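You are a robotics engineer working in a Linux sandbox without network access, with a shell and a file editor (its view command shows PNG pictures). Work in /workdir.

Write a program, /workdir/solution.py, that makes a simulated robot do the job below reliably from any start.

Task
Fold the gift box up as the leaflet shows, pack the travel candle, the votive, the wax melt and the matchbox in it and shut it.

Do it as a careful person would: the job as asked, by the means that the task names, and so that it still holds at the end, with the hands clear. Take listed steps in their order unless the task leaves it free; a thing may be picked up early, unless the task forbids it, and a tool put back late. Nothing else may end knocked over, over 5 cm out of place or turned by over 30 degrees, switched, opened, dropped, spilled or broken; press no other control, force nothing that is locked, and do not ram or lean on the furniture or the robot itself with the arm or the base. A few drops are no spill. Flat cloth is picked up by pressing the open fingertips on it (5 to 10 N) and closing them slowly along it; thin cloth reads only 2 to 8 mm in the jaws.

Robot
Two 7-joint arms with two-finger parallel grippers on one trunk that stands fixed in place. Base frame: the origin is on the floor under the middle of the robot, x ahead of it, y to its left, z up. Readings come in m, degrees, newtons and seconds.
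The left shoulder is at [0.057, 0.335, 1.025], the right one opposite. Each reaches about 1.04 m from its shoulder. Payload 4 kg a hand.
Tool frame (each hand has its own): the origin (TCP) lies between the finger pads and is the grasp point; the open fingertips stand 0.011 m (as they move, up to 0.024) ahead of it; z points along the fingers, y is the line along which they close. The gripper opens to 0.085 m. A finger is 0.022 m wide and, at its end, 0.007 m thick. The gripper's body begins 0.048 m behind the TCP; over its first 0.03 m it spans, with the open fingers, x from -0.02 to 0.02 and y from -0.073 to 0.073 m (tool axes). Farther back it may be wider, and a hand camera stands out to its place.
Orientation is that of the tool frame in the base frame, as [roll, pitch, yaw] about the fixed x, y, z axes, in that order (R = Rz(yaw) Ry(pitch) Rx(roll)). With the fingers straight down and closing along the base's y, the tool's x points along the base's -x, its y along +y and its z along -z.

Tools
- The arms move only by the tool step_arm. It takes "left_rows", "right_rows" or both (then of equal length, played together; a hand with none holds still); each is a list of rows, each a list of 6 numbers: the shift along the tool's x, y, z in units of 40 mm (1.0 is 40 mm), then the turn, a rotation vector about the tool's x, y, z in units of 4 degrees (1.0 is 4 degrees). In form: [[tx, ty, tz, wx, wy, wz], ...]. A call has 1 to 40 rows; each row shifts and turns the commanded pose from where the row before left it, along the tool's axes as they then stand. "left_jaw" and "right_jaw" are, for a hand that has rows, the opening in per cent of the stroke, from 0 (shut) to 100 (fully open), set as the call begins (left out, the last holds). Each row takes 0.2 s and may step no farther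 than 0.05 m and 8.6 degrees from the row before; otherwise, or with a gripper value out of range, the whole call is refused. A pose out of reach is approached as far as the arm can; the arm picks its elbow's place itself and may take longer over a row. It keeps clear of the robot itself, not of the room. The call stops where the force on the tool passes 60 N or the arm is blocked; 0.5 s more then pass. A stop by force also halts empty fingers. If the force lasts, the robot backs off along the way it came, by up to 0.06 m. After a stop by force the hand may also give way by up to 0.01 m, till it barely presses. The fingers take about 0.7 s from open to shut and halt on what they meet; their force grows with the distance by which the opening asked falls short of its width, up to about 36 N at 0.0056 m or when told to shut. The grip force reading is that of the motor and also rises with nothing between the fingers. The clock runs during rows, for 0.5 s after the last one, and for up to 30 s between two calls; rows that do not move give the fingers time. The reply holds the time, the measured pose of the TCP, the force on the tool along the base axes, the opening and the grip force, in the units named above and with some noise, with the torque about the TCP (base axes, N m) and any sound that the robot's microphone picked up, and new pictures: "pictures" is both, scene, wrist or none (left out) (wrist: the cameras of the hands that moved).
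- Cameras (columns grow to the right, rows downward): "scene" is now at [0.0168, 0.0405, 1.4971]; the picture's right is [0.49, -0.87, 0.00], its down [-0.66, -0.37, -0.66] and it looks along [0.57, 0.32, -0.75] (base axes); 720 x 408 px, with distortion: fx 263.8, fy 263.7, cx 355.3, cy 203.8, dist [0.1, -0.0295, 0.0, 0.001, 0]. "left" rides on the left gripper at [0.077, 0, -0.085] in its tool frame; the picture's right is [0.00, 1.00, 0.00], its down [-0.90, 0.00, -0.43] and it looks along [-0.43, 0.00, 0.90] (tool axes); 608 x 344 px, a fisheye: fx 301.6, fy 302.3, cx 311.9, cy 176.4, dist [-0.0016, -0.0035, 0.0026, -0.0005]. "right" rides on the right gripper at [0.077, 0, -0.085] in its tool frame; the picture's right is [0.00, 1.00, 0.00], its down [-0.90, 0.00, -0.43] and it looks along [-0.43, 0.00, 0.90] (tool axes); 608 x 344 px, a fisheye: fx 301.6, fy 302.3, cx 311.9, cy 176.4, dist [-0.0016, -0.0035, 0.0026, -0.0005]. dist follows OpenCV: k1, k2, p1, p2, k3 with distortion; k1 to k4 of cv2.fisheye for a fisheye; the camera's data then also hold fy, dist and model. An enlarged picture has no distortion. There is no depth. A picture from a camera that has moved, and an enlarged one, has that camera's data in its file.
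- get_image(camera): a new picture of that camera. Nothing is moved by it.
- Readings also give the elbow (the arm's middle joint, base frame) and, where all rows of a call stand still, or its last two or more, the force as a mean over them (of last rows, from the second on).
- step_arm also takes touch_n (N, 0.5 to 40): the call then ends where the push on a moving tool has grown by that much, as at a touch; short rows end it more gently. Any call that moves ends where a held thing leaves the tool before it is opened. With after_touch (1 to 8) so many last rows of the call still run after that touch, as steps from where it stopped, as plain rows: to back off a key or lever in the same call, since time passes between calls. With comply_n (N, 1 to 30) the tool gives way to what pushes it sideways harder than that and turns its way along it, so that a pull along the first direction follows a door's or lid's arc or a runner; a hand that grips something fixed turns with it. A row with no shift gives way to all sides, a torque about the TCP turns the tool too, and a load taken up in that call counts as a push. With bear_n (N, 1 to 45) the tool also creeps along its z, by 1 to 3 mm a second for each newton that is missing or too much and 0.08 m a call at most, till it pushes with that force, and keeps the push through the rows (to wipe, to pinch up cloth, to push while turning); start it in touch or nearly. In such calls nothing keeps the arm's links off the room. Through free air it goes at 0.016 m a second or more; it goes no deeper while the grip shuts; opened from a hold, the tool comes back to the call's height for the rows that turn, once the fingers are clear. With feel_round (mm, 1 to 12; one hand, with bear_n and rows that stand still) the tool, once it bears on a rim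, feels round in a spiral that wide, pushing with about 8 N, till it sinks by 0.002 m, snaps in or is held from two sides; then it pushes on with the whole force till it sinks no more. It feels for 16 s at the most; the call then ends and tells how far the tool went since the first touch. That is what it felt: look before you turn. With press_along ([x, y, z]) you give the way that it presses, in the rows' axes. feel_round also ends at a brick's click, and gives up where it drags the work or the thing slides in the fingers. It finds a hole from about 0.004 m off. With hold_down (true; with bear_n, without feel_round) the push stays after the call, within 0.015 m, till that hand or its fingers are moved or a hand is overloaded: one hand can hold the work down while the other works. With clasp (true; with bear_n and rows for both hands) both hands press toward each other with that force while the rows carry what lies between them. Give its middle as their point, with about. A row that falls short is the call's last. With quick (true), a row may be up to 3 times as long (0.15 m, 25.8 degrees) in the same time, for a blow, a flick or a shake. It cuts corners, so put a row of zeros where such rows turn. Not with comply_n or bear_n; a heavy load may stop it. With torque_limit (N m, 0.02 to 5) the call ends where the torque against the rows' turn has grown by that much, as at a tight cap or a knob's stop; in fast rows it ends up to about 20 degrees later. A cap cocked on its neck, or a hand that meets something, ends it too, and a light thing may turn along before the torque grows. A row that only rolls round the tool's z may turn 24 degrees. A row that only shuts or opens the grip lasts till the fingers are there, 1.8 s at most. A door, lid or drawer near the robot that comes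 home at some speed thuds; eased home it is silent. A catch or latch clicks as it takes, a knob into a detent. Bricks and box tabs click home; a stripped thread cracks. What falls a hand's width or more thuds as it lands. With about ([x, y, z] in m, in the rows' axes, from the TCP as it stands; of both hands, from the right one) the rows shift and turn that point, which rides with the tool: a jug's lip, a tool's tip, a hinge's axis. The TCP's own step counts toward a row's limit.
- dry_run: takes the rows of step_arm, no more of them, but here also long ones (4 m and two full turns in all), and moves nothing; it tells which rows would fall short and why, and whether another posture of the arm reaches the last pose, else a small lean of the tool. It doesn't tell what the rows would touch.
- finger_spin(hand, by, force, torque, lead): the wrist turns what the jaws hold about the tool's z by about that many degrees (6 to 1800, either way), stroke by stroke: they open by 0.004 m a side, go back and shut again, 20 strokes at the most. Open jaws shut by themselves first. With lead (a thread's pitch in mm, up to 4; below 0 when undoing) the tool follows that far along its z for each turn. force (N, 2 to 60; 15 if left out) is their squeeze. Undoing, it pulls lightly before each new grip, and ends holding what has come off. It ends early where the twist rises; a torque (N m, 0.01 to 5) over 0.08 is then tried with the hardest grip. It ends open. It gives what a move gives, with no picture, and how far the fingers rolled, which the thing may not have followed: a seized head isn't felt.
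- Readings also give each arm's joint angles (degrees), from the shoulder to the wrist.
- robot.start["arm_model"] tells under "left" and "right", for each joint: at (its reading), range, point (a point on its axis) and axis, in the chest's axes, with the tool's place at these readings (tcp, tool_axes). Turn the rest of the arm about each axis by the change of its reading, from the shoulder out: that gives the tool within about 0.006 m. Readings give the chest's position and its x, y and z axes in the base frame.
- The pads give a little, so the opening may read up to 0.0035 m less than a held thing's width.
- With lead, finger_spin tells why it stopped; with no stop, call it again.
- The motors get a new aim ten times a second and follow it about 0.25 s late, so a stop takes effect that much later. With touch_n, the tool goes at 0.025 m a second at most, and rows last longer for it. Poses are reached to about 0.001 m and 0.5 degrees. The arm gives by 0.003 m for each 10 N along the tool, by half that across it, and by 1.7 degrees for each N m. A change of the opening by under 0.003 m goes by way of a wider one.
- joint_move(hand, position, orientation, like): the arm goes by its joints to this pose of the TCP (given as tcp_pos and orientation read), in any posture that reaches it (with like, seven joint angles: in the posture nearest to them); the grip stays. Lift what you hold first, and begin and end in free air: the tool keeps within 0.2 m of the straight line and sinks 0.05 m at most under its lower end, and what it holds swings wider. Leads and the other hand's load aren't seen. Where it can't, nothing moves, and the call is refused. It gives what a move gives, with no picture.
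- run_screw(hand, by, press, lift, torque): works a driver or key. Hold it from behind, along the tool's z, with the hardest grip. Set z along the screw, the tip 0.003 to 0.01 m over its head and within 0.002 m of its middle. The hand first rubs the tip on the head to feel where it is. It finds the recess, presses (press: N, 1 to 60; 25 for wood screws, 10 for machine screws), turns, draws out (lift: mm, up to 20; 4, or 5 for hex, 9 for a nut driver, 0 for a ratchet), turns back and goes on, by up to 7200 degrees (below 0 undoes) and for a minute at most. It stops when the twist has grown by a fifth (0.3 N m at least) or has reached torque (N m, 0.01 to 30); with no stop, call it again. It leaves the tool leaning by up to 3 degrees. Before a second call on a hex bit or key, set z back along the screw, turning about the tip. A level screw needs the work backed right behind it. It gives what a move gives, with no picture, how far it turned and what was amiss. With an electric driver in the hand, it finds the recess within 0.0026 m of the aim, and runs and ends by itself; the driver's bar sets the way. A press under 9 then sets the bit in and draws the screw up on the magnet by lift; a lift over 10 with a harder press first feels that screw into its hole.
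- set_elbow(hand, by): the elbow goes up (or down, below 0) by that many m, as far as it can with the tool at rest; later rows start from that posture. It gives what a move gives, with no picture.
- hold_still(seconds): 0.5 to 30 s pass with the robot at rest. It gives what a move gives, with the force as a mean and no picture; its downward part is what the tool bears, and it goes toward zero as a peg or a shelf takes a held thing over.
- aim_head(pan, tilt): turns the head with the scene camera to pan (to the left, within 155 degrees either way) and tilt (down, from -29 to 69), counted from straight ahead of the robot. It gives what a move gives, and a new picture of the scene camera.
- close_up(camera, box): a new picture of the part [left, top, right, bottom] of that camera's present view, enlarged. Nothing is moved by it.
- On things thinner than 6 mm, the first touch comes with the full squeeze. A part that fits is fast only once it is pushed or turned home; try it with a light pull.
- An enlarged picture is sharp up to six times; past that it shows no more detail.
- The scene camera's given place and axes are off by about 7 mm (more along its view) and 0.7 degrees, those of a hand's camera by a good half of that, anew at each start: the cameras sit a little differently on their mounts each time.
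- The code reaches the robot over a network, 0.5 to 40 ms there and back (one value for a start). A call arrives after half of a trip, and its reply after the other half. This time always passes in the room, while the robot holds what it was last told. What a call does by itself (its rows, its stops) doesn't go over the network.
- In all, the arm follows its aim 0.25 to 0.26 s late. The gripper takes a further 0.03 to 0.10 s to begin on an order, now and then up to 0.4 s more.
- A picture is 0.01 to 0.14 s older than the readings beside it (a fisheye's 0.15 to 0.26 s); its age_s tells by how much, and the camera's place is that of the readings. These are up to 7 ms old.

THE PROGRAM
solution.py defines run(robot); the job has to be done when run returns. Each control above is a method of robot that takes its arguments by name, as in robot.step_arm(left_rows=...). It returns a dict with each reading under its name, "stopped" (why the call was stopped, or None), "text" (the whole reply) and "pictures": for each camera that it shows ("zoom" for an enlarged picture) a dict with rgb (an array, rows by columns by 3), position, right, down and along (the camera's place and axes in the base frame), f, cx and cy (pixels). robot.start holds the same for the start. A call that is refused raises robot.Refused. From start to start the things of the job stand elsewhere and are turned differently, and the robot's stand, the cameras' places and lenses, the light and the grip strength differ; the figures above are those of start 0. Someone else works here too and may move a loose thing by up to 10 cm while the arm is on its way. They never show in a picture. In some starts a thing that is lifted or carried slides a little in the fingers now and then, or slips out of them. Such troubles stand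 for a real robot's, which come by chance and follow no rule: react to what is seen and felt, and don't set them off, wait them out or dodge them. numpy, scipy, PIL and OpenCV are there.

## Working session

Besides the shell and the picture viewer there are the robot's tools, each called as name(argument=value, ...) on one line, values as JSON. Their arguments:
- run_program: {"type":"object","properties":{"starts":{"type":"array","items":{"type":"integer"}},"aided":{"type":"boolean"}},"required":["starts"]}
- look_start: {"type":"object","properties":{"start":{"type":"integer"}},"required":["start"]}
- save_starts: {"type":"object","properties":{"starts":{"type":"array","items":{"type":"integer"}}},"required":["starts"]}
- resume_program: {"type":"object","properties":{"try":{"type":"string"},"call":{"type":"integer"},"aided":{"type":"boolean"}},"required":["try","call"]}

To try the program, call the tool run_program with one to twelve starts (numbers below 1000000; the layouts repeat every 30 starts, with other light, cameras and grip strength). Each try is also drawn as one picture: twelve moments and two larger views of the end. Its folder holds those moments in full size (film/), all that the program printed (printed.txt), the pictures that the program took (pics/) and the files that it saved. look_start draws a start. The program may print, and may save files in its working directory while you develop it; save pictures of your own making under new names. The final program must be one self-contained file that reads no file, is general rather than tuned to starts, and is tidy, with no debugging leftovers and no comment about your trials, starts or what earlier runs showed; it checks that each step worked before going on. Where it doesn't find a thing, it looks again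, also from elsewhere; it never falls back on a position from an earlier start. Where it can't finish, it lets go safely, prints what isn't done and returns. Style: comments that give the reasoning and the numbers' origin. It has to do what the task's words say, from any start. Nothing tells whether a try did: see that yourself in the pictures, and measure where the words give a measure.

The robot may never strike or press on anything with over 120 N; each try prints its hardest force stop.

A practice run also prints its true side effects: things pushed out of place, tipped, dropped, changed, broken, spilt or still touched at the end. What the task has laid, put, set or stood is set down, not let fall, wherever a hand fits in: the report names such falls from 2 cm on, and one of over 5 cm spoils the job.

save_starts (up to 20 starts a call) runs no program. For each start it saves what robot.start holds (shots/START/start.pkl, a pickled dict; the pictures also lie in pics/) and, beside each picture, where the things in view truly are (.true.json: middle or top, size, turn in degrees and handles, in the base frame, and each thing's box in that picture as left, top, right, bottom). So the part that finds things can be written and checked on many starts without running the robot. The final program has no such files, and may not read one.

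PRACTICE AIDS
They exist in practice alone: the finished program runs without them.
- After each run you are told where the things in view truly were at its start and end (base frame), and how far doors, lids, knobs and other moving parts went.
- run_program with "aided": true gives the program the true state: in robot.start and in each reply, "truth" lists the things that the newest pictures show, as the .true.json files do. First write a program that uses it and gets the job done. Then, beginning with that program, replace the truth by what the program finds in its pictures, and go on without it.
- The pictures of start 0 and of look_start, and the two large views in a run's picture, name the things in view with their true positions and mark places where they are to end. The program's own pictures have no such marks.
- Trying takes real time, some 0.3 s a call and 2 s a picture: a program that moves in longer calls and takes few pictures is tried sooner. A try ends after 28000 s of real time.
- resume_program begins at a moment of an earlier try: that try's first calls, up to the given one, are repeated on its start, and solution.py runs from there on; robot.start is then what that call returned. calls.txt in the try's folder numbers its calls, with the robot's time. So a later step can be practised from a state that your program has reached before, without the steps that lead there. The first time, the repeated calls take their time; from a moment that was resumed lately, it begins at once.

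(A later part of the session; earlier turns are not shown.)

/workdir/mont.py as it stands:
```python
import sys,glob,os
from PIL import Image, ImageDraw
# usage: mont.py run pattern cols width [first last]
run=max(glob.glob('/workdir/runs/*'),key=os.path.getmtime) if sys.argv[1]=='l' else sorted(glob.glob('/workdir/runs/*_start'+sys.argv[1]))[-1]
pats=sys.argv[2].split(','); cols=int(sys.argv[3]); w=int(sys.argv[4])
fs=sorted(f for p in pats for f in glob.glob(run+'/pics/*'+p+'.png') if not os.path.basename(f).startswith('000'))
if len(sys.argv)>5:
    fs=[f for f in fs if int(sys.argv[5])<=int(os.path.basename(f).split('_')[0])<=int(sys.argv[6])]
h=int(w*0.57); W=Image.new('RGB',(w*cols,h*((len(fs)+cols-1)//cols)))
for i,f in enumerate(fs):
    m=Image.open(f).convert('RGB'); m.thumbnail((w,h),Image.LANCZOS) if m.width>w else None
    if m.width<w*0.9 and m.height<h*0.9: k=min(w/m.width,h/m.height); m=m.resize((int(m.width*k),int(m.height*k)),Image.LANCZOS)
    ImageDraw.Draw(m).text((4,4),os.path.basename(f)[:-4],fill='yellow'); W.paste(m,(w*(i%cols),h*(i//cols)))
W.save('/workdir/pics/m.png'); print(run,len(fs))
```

run_program(starts=[1,28], aided=true)

```text
start 1: the program ran to its end; ended at 116 s after 69 calls; force stops 0; side effects: gift is still touched; picture: runs/013_start1/film.png
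truly, at the start (base frame, m): gift box middle [0.456, -0.012, 0.741], turned -96.0 degrees; travel candle middle [0.413, 0.299, 0.753], turned 32.0 degrees; gift box inside top [0.457, -0.013, 0.743], turned -96.0 degrees; votive middle [0.376, -0.165, 0.754], turned -50.0 degrees; wax melt middle [0.503, 0.171, 0.749], turned 31.0 degrees; matchbox middle [0.425, -0.25, 0.748], turned -29.0 degrees; gift box left side middle [0.466, 0.076, 0.741], turned to 0.0 degrees (shut 90.0, open 0.0); gift box left front ear middle [0.384, 0.085, 0.741], turned to 0.0 degrees (shut 90.0, open 0.0); gift box right side middle [0.446, -0.101, 0.741], turned to 0.0 degrees (shut 90.0, open 0.0); gift box left back ear middle [0.546, 0.067, 0.741], turned to 0.0 degrees (shut 90.0, open 0.0); gift box right front ear middle [0.364, -0.091, 0.741], turned to 0.0 degrees (shut 90.0, open 0.0); gift box right back ear middle [0.526, -0.11, 0.741], turned to 0.0 degrees (shut 90.0, open 0.0); gift box front wall middle [0.374, -0.003, 0.741], turned to -0.0 degrees (shut 90.0, open 0.0); gift box wall top middle [0.354, -0.001, 0.741], turned to 0.0 degrees (shut 90.0, open 0.0); gift box inner wall middle [0.333, 0.001, 0.741], turned to 0.0 degrees (shut 90.0, open 0.0); gift box back wall middle [0.537, -0.021, 0.741], turned to -0.0 degrees (shut 90.0, open 0.0)
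truly, at the end (base frame, m): gift box middle [0.462, -0.014, 0.741], turned -96.0 degrees; travel candle middle [0.413, 0.299, 0.753], turned 32.0 degrees; gift box inside top [0.464, -0.015, 0.743], turned -96.0 degrees; votive middle [0.376, -0.165, 0.754], turned -50.0 degrees; wax melt middle [0.503, 0.171, 0.749], turned 31.0 degrees; matchbox middle [0.425, -0.25, 0.748], turned -29.0 degrees; gift box left back ear middle [0.53, 0.039, 0.766], turned to 86.8 degrees (shut 90.0, open 0.0); gift box left side middle [0.471, 0.064, 0.757], turned to 63.6 degrees (shut 90.0, open 0.0); gift box back wall middle [0.543, -0.024, 0.741], turned to 0.4 degrees (shut 90.0, open 0.0); gift box left front ear middle [0.407, 0.052, 0.766], turned to 85.9 degrees (shut 90.0, open 0.0); gift box right front ear middle [0.392, -0.071, 0.768], turned to 84.1 degrees (shut 90.0, open 0.0); gift box front wall middle [0.381, -0.005, 0.742], turned to 0.8 degrees (shut 90.0, open 0.0); gift box right back ear middle [0.516, -0.086, 0.767], turned to 87.6 degrees (shut 90.0, open 0.0); gift box wall top middle [0.36, -0.003, 0.742], turned to -0.6 degrees (shut 90.0, open 0.0); gift box inner wall middle [0.339, -0.001, 0.742], turned to -0.3 degrees (shut 90.0, open 0.0); gift box lid middle [0.619, -0.032, 0.742], turned to -0.1 degrees (shut 90.0, open 0.0)
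truly, parts that move: gift box left side turns from 90 (shut) to 0 (open) degrees: 0 at the start, 0 to 135.7 on the way, 63.6 at the end; gift box left front ear turns from 90 (shut) to 0 (open) degrees: 0 at the start, -2.4 to 169.3 on the way, 85.9 at the end; gift box right side turns from 90 (shut) to 0 (open) degrees: 0 at the start, 0 to 136 on the way, 55.7 at the end; gift box left back ear turns from 90 (shut) to 0 (open) degrees: 0 at the start, -2.4 to 169.6 on the way, 86.8 at the end; gift box right front ear turns from 90 (shut) to 0 (open) degrees: 0 at the start, -3 to 165.7 on the way, 84.1 at the end; gift box right back ear turns from 90 (shut) to 0 (open) degrees: 0 at the start, -3 to 166.5 on the way, 87.6 at the end; gift box front wall turns from 90 (shut) to 0 (open) degrees: -0 at the start, -0 to 9.4 on the way, 0.8 at the end; gift box wall top turns from 90 (shut) to 0 (open) degrees: 0 at the start, -0.6 to 9.4 on the way, -0.6 at the end

start 28: the program ran to its end; ended at 117 s after 69 calls; force stops 0; side effects: gift is still touched; picture: runs/013_start28/film.png
truly, at the start (base frame, m): gift box middle [0.418, -0.055, 0.741], turned -82.0 degrees; travel candle middle [0.504, 0.269, 0.753], turned -43.0 degrees; gift box inside top [0.42, -0.055, 0.743], turned -82.0 degrees; votive middle [0.564, -0.24, 0.754], turned 151.0 degrees; wax melt middle [0.457, 0.123, 0.749], turned 44.0 degrees; matchbox middle [0.484, -0.241, 0.748], turned 141.0 degrees; gift box right side middle [0.432, -0.143, 0.741], turned to 0.0 degrees (shut 90.0, open 0.0); gift box right front ear middle [0.35, -0.155, 0.741], turned to 0.0 degrees (shut 90.0, open 0.0); gift box right back ear middle [0.512, -0.131, 0.741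], turned to 0.0 degrees (shut 90.0, open 0.0); gift box left back ear middle [0.485, 0.045, 0.741], turned to 0.0 degrees (shut 90.0, open 0.0); gift box front wall middle [0.338, -0.067, 0.741], turned to -0.0 degrees (shut 90.0, open 0.0); gift box back wall middle [0.499, -0.043, 0.741], turned to -0.0 degrees (shut 90.0, open 0.0); gift box left lid wing middle [0.566, 0.048, 0.741], turned to 0.0 degrees (shut 90.0, open 0.0); gift box wall top middle [0.317, -0.07, 0.741], turned to 0.0 degrees (shut 90.0, open 0.0); gift box inner wall middle [0.297, -0.073, 0.741], turned to 0.0 degrees (shut 90.0, open 0.0); gift box left side middle [0.405, 0.033, 0.741], turned to 0.0 degrees (shut 90.0, open 0.0)
truly, at the end (base frame, m): gift box middle [0.423, -0.058, 0.741], turned -82.0 degrees; travel candle middle [0.504, 0.269, 0.753], turned -43.0 degrees; gift box inside top [0.425, -0.058, 0.743], turned -82.0 degrees; votive middle [0.564, -0.24, 0.754], turned 151.0 degrees; wax melt middle [0.457, 0.123, 0.749], turned 44.0 degrees; matchbox middle [0.484, -0.241, 0.748], turned 141.0 degrees; gift box left back ear middle [0.475, 0.012, 0.766], turned to 87.2 degrees (shut 90.0, open 0.0); gift box left side middle [0.412, 0.02, 0.757], turned to 63.2 degrees (shut 90.0, open 0.0); gift box back wall middle [0.504, -0.046, 0.741], turned to 0.4 degrees (shut 90.0, open 0.0); gift box left front ear middle [0.353, -0.008, 0.767], turned to 86.1 degrees (shut 90.0, open 0.0); gift box right front ear middle [0.371, -0.13, 0.768], turned to 84.7 degrees (shut 90.0, open 0.0); gift box front wall middle [0.342, -0.07, 0.742], turned to 0.5 degrees (shut 90.0, open 0.0); gift box right back ear middle [0.494, -0.112, 0.767], turned to 85.7 degrees (shut 90.0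, open 0.0); gift box wall top middle [0.322, -0.073, 0.742], turned to 0.5 degrees (shut 90.0, open 0.0); gift box inner wall middle [0.301, -0.076, 0.742], turned to -0.8 degrees (shut 90.0, open 0.0); gift box right side middle [0.435, -0.138, 0.756], turned to 56.6 degrees (shut 90.0, open 0.0)
truly, parts that move: gift box right side turns from 90 (shut) to 0 (open) degrees: 0 at the start, 0 to 135.2 on the way, 56.6 at the end; gift box right front ear turns from 90 (shut) to 0 (open) degrees: 0 at the start, -1.6 to 166.9 on the way, 84.7 at the end; gift box right back ear turns from 90 (shut) to 0 (open) degrees: 0 at the start, -1.6 to 167.3 on the way, 85.7 at the end; gift box left back ear turns from 90 (shut) to 0 (open) degrees: 0 at the start, -3.4 to 171.9 on the way, 87.2 at the end; gift box front wall turns from 90 (shut) to 0 (open) degrees: -0 at the start, -0 to 9.1 on the way, 0.5 at the end; gift box back wall turns from 90 (shut) to 0 (open) degrees: -0 at the start, -0 to 0.4 on the way, 0.4 at the end; gift box left lid wing turns from 90 (shut) to 0 (open) degrees: 0 at the start, 0 to 0 on the way, -0 at the end; gift box wall top turns from 90 (shut) to 0 (open) degrees: 0 at the start, 0 to 9 on the way, 0.5 at the end
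```

```bash
cd /workdir; ./L 1 | sed -e 's/ L \[.*R \[/ R [/'; ./L 28 | grep -E 'ears|free|SOUND';  python3 mont.py 1 zoom 3 440
```

```text
/workdir/runs/013_start1
[8] push R [112.4  -0.   -0.4] [8.2 0.6 4. ]
[9] up R [95.6  0.1 28.8] [10.1 -0.2  7.9]
[10] over R [57.7  0.1 20.5] [4.7 0.2 4.3]
   resync right [-5.5 -1.5 -0.7]
[13] swept R [ 55.4 -26.   10.3] [0.3 0.4 1. ]
[16] swept R [56.9 29.   9.1] [-0.7 -0.1  0.3]
   resync left [ -0.1  -0.7 -13.3]
[20] ears BW=0 FW=0 IW=-0 LBE=0 LFE=0 LS=0 RBE=88 RFE=84 RS=64 WT=-0 | box [0.9 1.1 1. ] yaw -97.0 tilt 0
[28] push R [37.6  3.1  3. ] [ 5.1 -4.2 28.1]
[29] up R [37.8  3.2  3. ] [ 4.6 -3.3 26.5]
[30] over R [37.8  3.3  3. ] [ 5.6 -3.9 28.6]
   resync left [ 7.1  1.2 -1.3]
[33] swept R [37.3  3.5  3. ] [ 5.2 -3.  28.5]
[36] swept R [37.   3.7  3. ] [ 5.  -3.3 26.7]
   resync right [  0.2   2.6 -12.9]
[40] ears BW=0 FW=0 IW=-0 LBE=87 LFE=86 LS=64 RBE=88 RFE=84 RS=56 WT=-0 | box [0. 0. 1.] yaw -96.0 tilt 0
[48] push R [  -0.2 -142.4   -0.4] [-0.  -4.4  3.1]
[49] up R [   0.4 -134.9   22.2] [ 2.1 -7.6  1.1]
[50]  BW=0 FW=9 IW=8 LBE=87 LFE=86 LS=64 L=-0 RBE=88 RFE=84 WT=9 | box [0.5 5.1 1. ] yaw -96.0 tilt 0
[51] up R [  -0.1 -117.7   44.5] [-0.3 -0.2  0.1]
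[52]  BW=0 FW=1 IW=-0 LBE=87 LFE=86 LS=64 L=-0 RBE=88 RFE=84 WT=-1 | box [0.5 5.1 1. ] yaw -96.0 tilt 0
[53] up R [ -0.2 -98.8  61.4] [ 0.2 -0.4 -0.2]
[54]  BW=0 FW=1 IW=-0 LBE=87 LFE=86 LS=64 L=-0 RBE=88 RFE=84 WT=-1 | box [0.5 5.1 1. ] yaw -96.0 tilt 0
[55] 90 R [ -1.  -61.6  56.5] [0.1 0.2 0.1]
[56]  BW=0 FW=1 IW=-0 LBE=87 LFE=86 LS=64 RBE=88 RFE=84 RS=56 WT=-1 | box [0.5 5.1 1. ] yaw -96.0 tilt 0
[57] over R [ -0.6 -53.   52.9] [ 0.1 -0.2  0.1]
[58]  BW=0 FW=1 IW=-0 LBE=87 LFE=86 LS=64 RBE=88 RFE=84 RS=56 WT=-1 | box [0.5 5.1 1. ] yaw -96.0 tilt 0
[59] open R [ -0.4 -50.4  46.1] [-0. -0.  0.]
[60]  BW=0 FW=1 IW=-0 LBE=87 LFE=86 LS=64 RBE=88 RFE=84 RS=56 WT=-1 | box [0.5 5.1 1. ] yaw -96.0 tilt 0
[61] down R [ -0.4 -49.   13. ] [-0.1 -0.3  0.2]
[62]  BW=0 FW=1 IW=-0 LBE=87 LFE=86 LS=64 RBE=88 RFE=84 RS=56 WT=-1 | box [0.5 5.1 1. ] yaw -96.0 tilt 0
[63] pinch R [ -0.2 -56.3  14.4] [-0.4 -0.1 -0.1]
0.0
[64]  BW=0 FW=1 IW=-0 LBE=87 LFE=86 LS=64 RBE=88 RFE=84 RS=56 WT=-1 | box [0.5 5.1 1. ] yaw -96.0 tilt 0
[65] push down R [ -0.3 -56.1  11. ] [-0.2  0.1  0.1]
[66]  BW=0 FW=1 IW=-0 LBE=87 LFE=86 LS=64 RBE=88 RFE=84 RS=56 WT=-1 | box [0.5 5.1 1. ] yaw -96.0 tilt 0
[69] free BW=0 FW=1 IW=-0 LBE=87 LFE=86 LS=64 L=-0 RBE=88 RFE=84 WT=-1 | box [0.5 5.1 1. ] yaw -96.0 tilt 0
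[20] ears BW=0 FW=0 IW=-0 LBE=0 LFE=0 LS=0 RBE=86 RFE=85 RS=63 WT=-0 | box [1.1 0.9 1. ] yaw -82.0 tilt 0
[40] ears BW=0 FW=0 IW=-0 LBE=87 LFE=86 LS=63 RBE=86 RFE=85 RS=57 WT=-0 | box [0. 0. 1.] yaw -82.0 tilt 0
[69] free BW=0 FW=0 IW=-1 LBE=87 LFE=86 LS=63 RBE=86 RFE=85 RS=57 WT=0 | box [2.5 3.7 1. ] yaw -82.0 tilt 0
/workdir/runs/013_start1 12
```

View /workdir/pics/m.png

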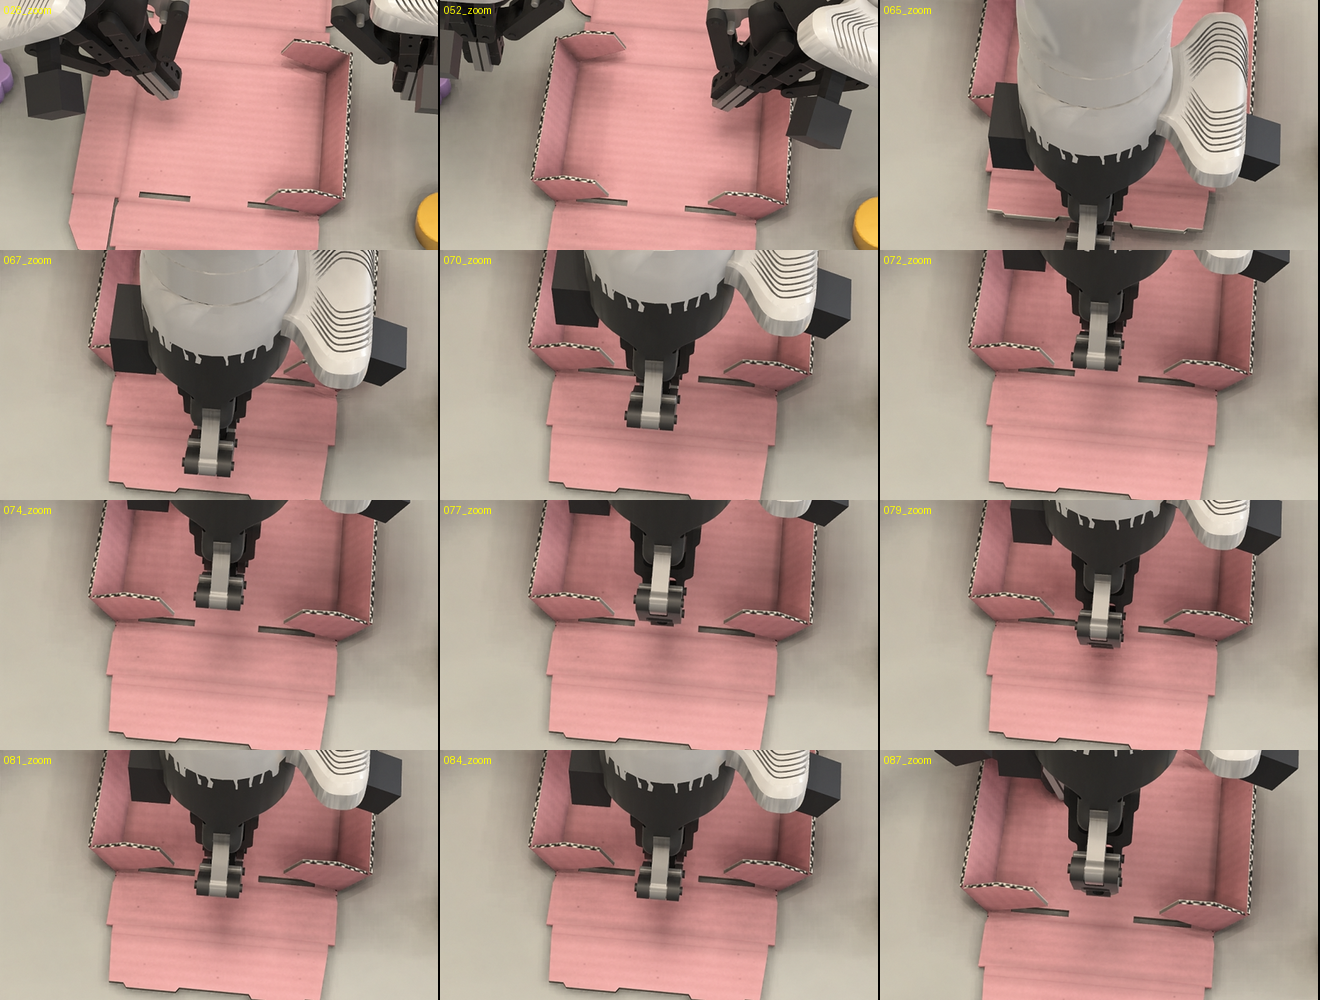

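```bash
cd /workdir && cat lib.py && echo ------- && cat e1.py && cat L mont.py && ls runs | tail -20
```

```text
import numpy as np
from scipy.spatial.transform import Rotation as Rot
np.set_printoptions(suppress=True, precision=1, linewidth=200)
import builtins
def print(*a):
    with open('log.txt','a') as f: builtins.print(*a,file=f)
def rx(a): return Rot.from_euler('x',a,degrees=True).as_matrix()
def ry(a): return Rot.from_euler('y',a,degrees=True).as_matrix()
def rz(a): return Rot.from_euler('z',a,degrees=True).as_matrix()
def V(*a): return np.array(a,float)
def unit(v): v=np.array(v,float); return v/np.linalg.norm(v)
def tipz(w):
    y=37-(85.4-w)/2
    return 11+np.sqrt(57.5**2-y*y)-44
def frame(z,y):
    z=unit(z); y=np.array(y,float); y=unit(y-z*(y@z)); return np.column_stack([np.cross(y,z),y,z])
def framex(z,x):
    z=unit(z); x=np.array(x,float); x=unit(x-z*(x@z)); return np.column_stack([x,np.cross(z,x),z])
class Bot:
    """all in mm"""
    def __init__(s,robot):
        s.robot=robot; s.r=robot.start; s.cmd={h:s.meas(h) for h in ('left','right')}
        s.w={h:s.r[h+'_gripper_width']*1000 for h in s.cmd}
        s.T={}; s.take(s.r); s.n=0
    def take(s,r):
        tr=r.get('truth')
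        if tr:
            if isinstance(tr,dict): tr=tr.get('things',tr)
            s.fresh={t['name']:t for t in tr}
            s.T.update(s.fresh)
    def setbox(s):
        b=s.T['gift box']; s.o=V(b['centre'][0]*1000,b['centre'][1]*1000,740); s.B=rz(b['yaw'])
    def meas(s,h):
        return np.array(s.r[h+'_tcp_pos'],float)*1000, Rot.from_euler('xyz',s.r[h+'_orientation'],degrees=True).as_matrix()
    def sync(s,h): s.cmd[h]=s.meas(h)
    def P(s,p,R,w=0,off=(0,0,0)):
        """tool pose from the fingertip point p and axes R in box frame"""
        Rw=s.B@R
        return s.o+s.B@V(*p)-Rw@(V(0,0,tipz(w))+V(*off)),Rw
    def tip(s,h):
        p,R=s.meas(h); return s.B.T@(p+R[:,2]*tipz(s.r[h+'_gripper_width']*1000)-s.o)
    def force(s,h): return s.B.T@V(*s.r.get(h+'_mean force',s.r[h+'_wrist_force']))
    def move(s,left=None,right=None,lw=None,rw=None,step=30,rstep=7,wait=0,**kw):
        ways={h:(w if isinstance(w,list) else [w]) for h,w in (('left',left),('right',right)) if w is not None}
        m=max(len(w) for w in ways.values())
        rows={h:[] for h in ways}; cur={h:s.cmd[h] for h in ways}; track={h:[] for h in ways}
        for i in range(m):
            tg={h:w[min(i,len(w)-1)] for h,w in ways.items()}
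            n=1
            for h in ways:
                n=max(n,int(np.ceil(np.linalg.norm(tg[h][0]-cur[h][0])/step-1e-6)),int(np.ceil(np.degrees(Rot.from_matrix(cur[h][1].T@tg[h][1]).magnitude())/rstep-1e-6)))
            for h in ways:
                p,R=cur[h]; rv=Rot.from_matrix(R.T@tg[h][1]).as_rotvec(); d=(tg[h][0]-p)/n
                for k in range(n):
                    rows[h].append([float(x) for x in list(R.T@d/40)+list(np.degrees(rv)/n/4)])
                    R=R@Rot.from_rotvec(rv/n).as_matrix(); p=p+d; track[h].append((p,R))
                cur[h]=tg[h]
        for h in ways: rows[h]+=[[0.]*6]*wait; track[h]+=[cur[h]]*wait
        N=len(rows[h]); pics=kw.pop('pictures','none')
        for a in range(0,N,40):
            args=dict(kw); args['pictures']=pics if a+40>=N else 'none'
            for h in ways: args[h+'_rows']=rows[h][a:a+40]
            for h,w in (('left',lw),('right',rw)):
                if w is not None: args[h+'_jaw']=float(np.clip(w/0.85,0,100)); s.w[h]=w
            s.r=s.robot.step_arm(**args); s.n+=1; s.take(s.r)
            short='out of reach' in s.r['text']
            if s.r['stopped'] or short:
                print('  STOP',(s.r['stopped'] or '')[:70],[l for l in s.r['text'].split('\n') if 'reach' in l])
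                for h in ways:
                    pm,Rm=s.meas(h); pts=[s.cmd[h]]+track[h][a:a+40]; best=None
                    for (p0,R0),(p1,R1) in zip(pts,pts[1:]):
                        d=p1-p0; t=np.clip((pm-p0)@d/max(d@d,1e-9),0,1); q=p0+t*d
                        Rq=R0@Rot.from_rotvec(t*Rot.from_matrix(R0.T@R1).as_rotvec()).as_matrix()
                        e=np.linalg.norm(q-pm)+50*Rot.from_matrix(Rq.T@Rm).magnitude()
                        if best is None or e<best[0]: best=(e,q,Rq)
                    s.cmd[h]=(best[1],best[2]) if best[0]<4 else (pm,Rm)
                break
            if 'bear_n' in kw:
                for h in ways:
                    p,R=track[h][min(a+40,N)-1]; d=R@unit(kw.get('press_along',[0,0,1]))
                    s.cmd[h]=(p+d*((s.meas(h)[0]-p)@d),R)
                continue
            for h in ways: s.cmd[h]=track[h][min(a+40,N)-1]
        for l in s.r['text'].split('\n'):
            if 'sound' in l or 'heard' in l or 'click' in l: print('  SOUND',l)
        return s.r
    def settle(s,*hs):
        tg={h:s.cmd[h] for h in hs}
        for h in hs: s.sync(h)
        s.move(**tg)
    def look(s,cam='scene'):
        r=s.robot.get_image(camera=cam); s.n+=1; s.take(r); return r
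    def zoom(s,c=(0,0,20),half=150,cam='scene'):
        P=s.robot.start['pictures']['scene']; d=(s.o+s.B@V(*c))/1000-P['position']
        z=d@P['along']; u=P['cx']+P['f']*(d@P['right'])/z; v=P['cy']+P['f']*(d@P['down'])/z; k=P['f']*half/1000/z
        r=s.robot.close_up(camera='scene',box=[int(u-k),int(v-k*.6),int(u+k),int(v+k*.6)]); s.n+=1; s.take(r); return r
    def ang(s,tag=''):
        b=s.fresh.get('gift box')
        t=' '.join(f"{''.join(w[0] for w in n[9:].split()).upper()}={v['now']:.0f}" for n,v in sorted(s.fresh.items()) if 'now' in v)
        if b: t+=f" | box {s.B.T@(V(*b['centre'])*1000-s.o)} yaw {b['yaw']} tilt {b['tilt']}"
        print(f'[{s.n}]',tag,t)
    def st(s,tag=''):
        print(f'[{s.n}]',tag,'L',s.tip('left'),s.force('left'),'R',s.tip('right'),s.force('right'))
    def along(s,h,d): return [float(x) for x in s.cmd[h][1].T@s.B@unit(d)]
    def shift(s,h,d): return (s.cmd[h][0]+s.B@V(*d),s.cmd[h][1])
    def hold(s,h,n=15,d=(0,0,-1),reach=15):
        s.move(**{h:s.shift(h,V(*d)*reach)},touch_n=3,step=2)
        s.move(**{h:s.cmd[h]},wait=6,bear_n=n,hold_down=True,press_along=s.along(h,d))
def tool(tilt,lean,cam):
    """tool leaning by tilt from the vertical toward azimuth lean (body side), camera side toward azimuth cam"""
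    t,l,c=np.radians([tilt,lean,cam])
    ax=V(-np.sin(l),np.cos(l),0)
    return Rot.from_rotvec(ax*t).as_matrix()@framex([0,0,-1],[np.cos(c),np.sin(c),0])

UP=V(0,0,1)
def az(d): return np.degrees(np.arctan2(d[1],d[0]))
def other(h): return 'left' if h=='right' else 'right'
def go(b,h,way,w=None,**kw):
    if w is not None: kw[h[0]+'w']=w
    return b.move(**{h:way},**kw)
def lift(b,h,dz=70):
    go(b,h,b.shift(h,(0,0,dz)),step=15)
def catch(b,h,H,o,L,R,F=10,top=65,ht=7):
    """H hinge point, o outward; leaves the flap at about top degrees"""
    go(b,h,[b.P(H+o*(L+ht+5)+UP*50,R),b.P(H+o*(L+ht+5)+UP*6,R)],w=0,wait=1)
    go(b,h,b.shift(h,(0,0,-12)),touch_n=3,step=2)
    go(b,h,b.shift(h,-o*5),bear_n=2,press_along=b.along(h,-UP),step=1,wait=1)
    go(b,h,b.cmd[h],bear_n=F,press_along=b.along(h,-o),wait=6); b.st('push')
    p0=b.cmd[h]
    way=[(p0[0]+b.B@(-o*(L*(1-np.cos(t))+1)+UP*L*np.sin(t)),p0[1]) for t in np.radians(np.arange(5,top+1,5))]
    go(b,h,way); b.st('up')
def side(b,h,sx):
    o=V(sx,0,0); H=V(sx*71.5,0,0); R=tool(0,0,-90)
    catch(b,h,H,o,35,R,top=55)
    go(b,h,[b.P(H+o*14+UP*24,R),b.P(H-o*11.5+UP*20,R)],step=4,wait=1); b.st('over')
    go(b,h,[b.P(H+o*14+UP*22,R),b.P(H+o*45+UP*22,R),b.P(H+o*45+UP*48,R)],step=8); resync(b,h)

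def resync(b,h):
    e=b.B.T@(b.meas(h)[0]-b.cmd[h][0]); print('   resync',h,e)
    b.cmd[h]=(b.meas(h)[0],b.cmd[h][1])
def ear(b,h,sx,sy):
    R=tool(0,0,-90)
    def P(x,y,z): return b.P((sx*x,sy*y,z),R)
    go(b,h,[P(110,96,48),P(108,96,8),P(96,96,7)],step=25)
    way=[P(88,96,7),P(81,96,7)]+[P(74-r*np.sin(a),60.7+r*np.cos(a),z) for a,r,z in zip(np.radians([0,11,22,35,50,68,86,104,122,138,154]),[35.5,36,36.5,37,37,37,37,37,37,37,37],[7,7,7,7,8,9,10,10,10,10,10])]
    go(b,h,way,step=12); b.st('swept')
    go(b,h,[P(46,34,14),P(36,45,48)],step=20)
def front(b,h):
    R=tool(0,0,0 if h=='right' else 180); o=V(0,-1,0); H=V(0,-64,0); L=75; ht=7
    go(b,h,[b.P(H+o*(L+ht+5)+UP*90,R),b.P(H+o*(L+ht+5)+UP*6,R)],w=0,wait=1)
    go(b,h,b.shift(h,(0,0,-8)),touch_n=3,step=2)
    go(b,h,b.shift(h,-o*5),bear_n=2,press_along=b.along(h,-UP),step=1,wait=1)
    go(b,h,b.cmd[h],bear_n=8,press_along=b.along(h,-o),wait=6); b.st('push')
    p0=b.cmd[h]
    def A(t):
        r=L-min(4,1+t/5); t=np.radians(t)
        return (p0[0]+b.B@(o*(r*np.cos(t)-L)+UP*r*np.sin(t)),p0[1])
    for rng in ((2.5,5,7.5,10,13,16,20),(24,28,32,36,40),(44,48,52,56,60)):
        go(b,h,[A(t) for t in rng],wait=2); b.st('up'); b.zoom((0,-60,20),130); b.ang()
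    go(b,h,[b.P((0,-85,60),R),b.P((0,-66,56),R)],step=4,wait=2); b.st('90'); b.zoom((0,-60,20),130); b.ang()
    go(b,h,[b.P((0,-57,52),R)],step=4,wait=2); b.st('over'); b.zoom((0,-60,20),130); b.ang()
    w=34
    go(b,h,[b.P((0,-55,46),R,w)],w=w,step=2,wait=2); b.st('open'); b.zoom((0,-60,20),130); b.ang()
    go(b,h,[b.P((0,-53,30),R,w),b.P((0,-53,13),R,w)],step=3,wait=2); b.st('down'); b.zoom((0,-60,20),130); b.ang()
    go(b,h,[b.P((0,-60.7,13),R,10)],w=0,step=2,wait=3); b.st('pinch'); print(b.r[h+'_gripper_width']); b.zoom((0,-60,20),130); b.ang()
    go(b,h,b.shift(h,(0,0,-3)),step=1,wait=2); b.st('push down'); b.zoom((0,-60,20),130); b.ang()
    go(b,h,b.cmd[h],w=30,wait=2)
    lift(b,h); b.zoom((0,-30,20),130); b.ang('free')
-------
def run(robot):
    b=Bot(robot); b.setbox()
    for h,sx in (('right',1),('left',-1)):
        g=other(h); RH=tool(28,90+90*sx,-90)
        b.move(**{g:b.P((-38*sx,0,70),RH),h:b.P((125*sx,0,80),tool(0,0,-90))},lw=0,rw=0,step=45)
        go(b,g,b.P((-38*sx,0,12),RH))
        b.hold(g,28)
        side(b,h,sx)
        for sy in (-1,1):
            ear(b,h,sx,sy)
        go(b,h,b.P((125*sx,0,80),tool(0,0,-90)))
        lift(b,g); resync(b,g)
        b.zoom((0,0,20),150); b.ang('ears'); b.setbox()
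    RH=tool(28,150,-90)
    b.move(left=b.P((-30,35,70),RH),right=b.P((100,-100,90),tool(0,0,-90)))
    go(b,'left',b.P((-30,35,12),RH))
    b.hold('left',28)
    front(b,'right')
#!/bin/bash
# usage: L [start]  -> log of newest run (of that start)
if [ -n "$1" ]; then d=$(ls -d /workdir/runs/*_start$1 | tail -1); else d=$(ls -dt /workdir/runs/* | head -1); fi
echo $d; grep -v 'STOP.*changed' $d/log.txt; tail -n 8 $d/printed.txt
import sys,glob,os
from PIL import Image, ImageDraw
# usage: mont.py run pattern cols width [first last]
run=max(glob.glob('/workdir/runs/*'),key=os.path.getmtime) if sys.argv[1]=='l' else sorted(glob.glob('/workdir/runs/*_start'+sys.argv[1]))[-1]
pats=sys.argv[2].split(','); cols=int(sys.argv[3]); w=int(sys.argv[4])
fs=sorted(f for p in pats for f in glob.glob(run+'/pics/*'+p+'.png') if not os.path.basename(f).startswith('000'))
if len(sys.argv)>5:
    fs=[f for f in fs if int(sys.argv[5])<=int(os.path.basename(f).split('_')[0])<=int(sys.argv[6])]
h=int(w*0.57); W=Image.new('RGB',(w*cols,h*((len(fs)+cols-1)//cols)))
for i,f in enumerate(fs):
    m=Image.open(f).convert('RGB'); m.thumbnail((w,h),Image.LANCZOS) if m.width>w else None
    if m.width<w*0.9 and m.height<h*0.9: k=min(w/m.width,h/m.height); m=m.resize((int(m.width*k),int(m.height*k)),Image.LANCZOS)
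    ImageDraw.Draw(m).text((4,4),os.path.basename(f)[:-4],fill='yellow'); W.paste(m,(w*(i%cols),h*(i//cols)))
W.save('/workdir/pics/m.png'); print(run,len(fs))
003_start3
004_start3
005_start1
006_start1
007_start1
008_start1
009_start1
010_start1
011_start1
011_start28
012_start28
013_start1
013_start28
```

```bash
cd /workdir && cat runs/013_start1/calls.txt | cut -c1-170 && ./L 1 | tail -60 | cut -c1-220
```

```text
1 1.9 s step_arm
2 2.8 s step_arm
3 4.6 s step_arm
4 6.5 s step_arm
5 8.0 s step_arm
6 9.4 s step_arm
7 11.2 s step_arm
8 13.1 s step_arm
9 15.8 s step_arm
10 18.5 s step_arm
11 21.6 s step_arm
12 23.6 s step_arm
13 26.7 s step_arm
14 27.9 s step_arm
15 30.4 s step_arm
16 34.2 s step_arm
17 35.4 s step_arm
18 36.7 s step_arm
19 38.2 s step_arm
20 38.2 s close_up
21 40.5 s step_arm
22 41.4 s step_arm
23 42.9 s step_arm
24 44.8 s step_arm
25 46.3 s step_arm
26 47.7 s step_arm
27 49.5 s step_arm
28 51.4 s step_arm
29 54.1 s step_arm
30 56.8 s step_arm
31 59.9 s step_arm
32 62.5 s step_arm
33 65.6 s step_arm
34 66.8 s step_arm
35 69.3 s step_arm
36 72.5 s step_arm
37 73.7 s step_arm
38 75.1 s step_arm
39 77.4 s step_arm
40 77.4 s close_up
41 79.7 s step_arm
42 80.6 s step_arm
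43 82.2 s step_arm
44 84.1 s step_arm
45 88.0 s step_arm
46 89.6 s step_arm
47 91.3 s step_arm
48 93.2 s step_arm
49 95.5 s step_arm
50 95.5 s close_up
51 97.5 s step_arm
52 97.5 s close_up
53 99.4 s step_arm
54 99.4 s close_up
55 102.4 s step_arm
56 102.4 s close_up
57 103.9 s step_arm
58 103.9 s close_up
59 105.6 s step_arm
60 105.6 s close_up
61 109.0 s step_arm
62 109.0 s close_up
63 110.9 s step_arm
64 110.9 s close_up
65 112.4 s step_arm
66 112.4 s close_up
67 114.0 s step_arm
68 115.6 s step_arm
69 115.6 s close_up
/workdir/runs/013_start1
[8] push L [-37.3   0.4   3.1] [-4.3 -5.7 27.2] R [112.4  -0.   -0.4] [8.2 0.6 4. ]
[9] up L [-37.4   0.5   3.1] [-4.8 -6.2 27.4] R [95.6  0.1 28.8] [10.1 -0.2  7.9]
[10] over L [-37.4   0.6   3.1] [-5.4 -4.9 28.9] R [57.7  0.1 20.5] [4.7 0.2 4.3]
   resync right [-5.5 -1.5 -0.7]
[13] swept L [-37.1   1.    3.1] [-3.9 -5.  28.1] R [ 55.4 -26.   10.3] [0.3 0.4 1. ]
[16] swept L [-36.8   1.3   3.1] [-3.3 -3.8 26.7] R [56.9 29.   9.1] [-0.7 -0.1  0.3]
   resync left [ -0.1  -0.7 -13.3]
[20] ears BW=0 FW=0 IW=-0 LBE=0 LFE=0 LS=0 RBE=88 RFE=84 RS=64 WT=-0 | box [0.9 1.1 1. ] yaw -97.0 tilt 0
[28] push L [-112.     1.1   -0.2] [-7.5 -1.2  3.7] R [37.6  3.1  3. ] [ 5.1 -4.2 28.1]
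[29] up L [-94.9   1.2  29. ] [-9.3 -0.2  6.1] R [37.8  3.2  3. ] [ 4.6 -3.3 26.5]
[30] over L [-57.2   2.2  21. ] [-4.9  0.5  4.3] R [37.8  3.3  3. ] [ 5.6 -3.9 28.6]
   resync left [ 7.1  1.2 -1.3]
[33] swept L [-58.5 -26.5  10.3] [-1.1  1.4  0.5] R [37.3  3.5  3. ] [ 5.2 -3.  28.5]
[36] swept L [-59.4  27.2  10.2] [-0.1 -0.3  0.3] R [37.   3.7  3. ] [ 5.  -3.3 26.7]
   resync right [  0.2   2.6 -12.9]
[40] ears BW=0 FW=0 IW=-0 LBE=87 LFE=86 LS=64 RBE=88 RFE=84 RS=56 WT=-0 | box [0. 0. 1.] yaw -96.0 tilt 0
[48] push L [-28.5  37.2   4.8] [-3.1 -5.  26.9] R [  -0.2 -142.4   -0.4] [-0.  -4.4  3.1]
[49] up L [-27.9  39.6   4.8] [-1.5 -1.7 27.6] R [   0.4 -134.9   22.2] [ 2.1 -7.6  1.1]
[50]  BW=0 FW=9 IW=8 LBE=87 LFE=86 LS=64 L=-0 RBE=88 RFE=84 WT=9 | box [0.5 5.1 1. ] yaw -96.0 tilt 0
[51] up L [-27.9  39.9   4.8] [-1.9 -1.9 27.6] R [  -0.1 -117.7   44.5] [-0.3 -0.2  0.1]
[52]  BW=0 FW=1 IW=-0 LBE=87 LFE=86 LS=64 L=-0 RBE=88 RFE=84 WT=-1 | box [0.5 5.1 1. ] yaw -96.0 tilt 0
[53] up L [-27.9  40.    4.8] [-1.4 -2.  27.4] R [ -0.2 -98.8  61.4] [ 0.2 -0.4 -0.2]
[54]  BW=0 FW=1 IW=-0 LBE=87 LFE=86 LS=64 L=-0 RBE=88 RFE=84 WT=-1 | box [0.5 5.1 1. ] yaw -96.0 tilt 0
[55] 90 L [-27.8  40.    4.8] [-1.5 -1.3 27.4] R [ -1.  -61.6  56.5] [0.1 0.2 0.1]
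[56]  BW=0 FW=1 IW=-0 LBE=87 LFE=86 LS=64 RBE=88 RFE=84 RS=56 WT=-1 | box [0.5 5.1 1. ] yaw -96.0 tilt 0
[57] over L [-27.8  40.1   4.8] [-1.7 -1.6 27.4] R [ -0.6 -53.   52.9] [ 0.1 -0.2  0.1]
[58]  BW=0 FW=1 IW=-0 LBE=87 LFE=86 LS=64 RBE=88 RFE=84 RS=56 WT=-1 | box [0.5 5.1 1. ] yaw -96.0 tilt 0
[59] open L [-27.8  40.1   4.8] [-1.5 -1.5 27.8] R [ -0.4 -50.4  46.1] [-0. -0.  0.]
[60]  BW=0 FW=1 IW=-0 LBE=87 LFE=86 LS=64 RBE=88 RFE=84 RS=56 WT=-1 | box [0.5 5.1 1. ] yaw -96.0 tilt 0
[61] down L [-27.7  40.1   4.8] [-1.7 -1.7 27.2] R [ -0.4 -49.   13. ] [-0.1 -0.3  0.2]
[62]  BW=0 FW=1 IW=-0 LBE=87 LFE=86 LS=64 RBE=88 RFE=84 RS=56 WT=-1 | box [0.5 5.1 1. ] yaw -96.0 tilt 0
[63] pinch L [-27.7  40.1   4.8] [-1.3 -1.3 27.1] R [ -0.2 -56.3  14.4] [-0.4 -0.1 -0.1]
0.0
[64]  BW=0 FW=1 IW=-0 LBE=87 LFE=86 LS=64 RBE=88 RFE=84 RS=56 WT=-1 | box [0.5 5.1 1. ] yaw -96.0 tilt 0
[65] push down L [-27.7  40.1   4.8] [-1.5 -1.4 27.4] R [ -0.3 -56.1  11. ] [-0.2  0.1  0.1]
[66]  BW=0 FW=1 IW=-0 LBE=87 LFE=86 LS=64 RBE=88 RFE=84 RS=56 WT=-1 | box [0.5 5.1 1. ] yaw -96.0 tilt 0
[69] free BW=0 FW=1 IW=-0 LBE=87 LFE=86 LS=64 L=-0 RBE=88 RFE=84 WT=-1 | box [0.5 5.1 1. ] yaw -96.0 tilt 0
```

```bash
cd /workdir && ls pics start0 start0/pics runs/013_start1 runs/013_start1/pics | head -100; ls runs
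```

```text
pics:
m.png
m0.png
m1.png

runs/013_start1:
calls.txt
film
film.png
log.txt
pics
printed.txt
solution.py

runs/013_start1/pics:
000_left.json
000_left.png
000_right.json
000_right.png
000_scene.json
000_scene.png
026_zoom.json
026_zoom.png
052_zoom.json
052_zoom.png
065_zoom.json
065_zoom.png
067_zoom.json
067_zoom.png
070_zoom.json
070_zoom.png
072_zoom.json
072_zoom.png
074_zoom.json
074_zoom.png
077_zoom.json
077_zoom.png
079_zoom.json
079_zoom.png
081_zoom.json
081_zoom.png
084_zoom.json
084_zoom.png
087_zoom.json
087_zoom.png

start0:
pics

start0/pics:
000_left.json
000_left.png
000_right.json
000_right.png
000_scene.json
000_scene.png
003_start3
004_start3
005_start1
006_start1
007_start1
008_start1
009_start1
010_start1
011_start1
011_start28
012_start28
013_start1
013_start28
```

View /workdir/start0/pics/000_scene.png

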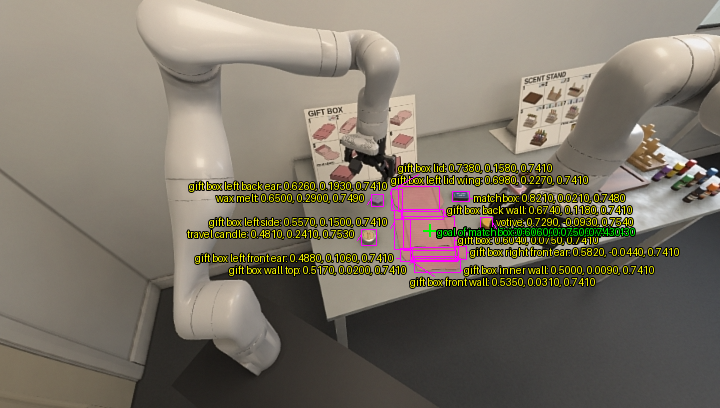

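```bash
cd /workdir && python3 mont.py 1 zoom 2 720 52 67
```

```text
/workdir/runs/013_start1 3
```

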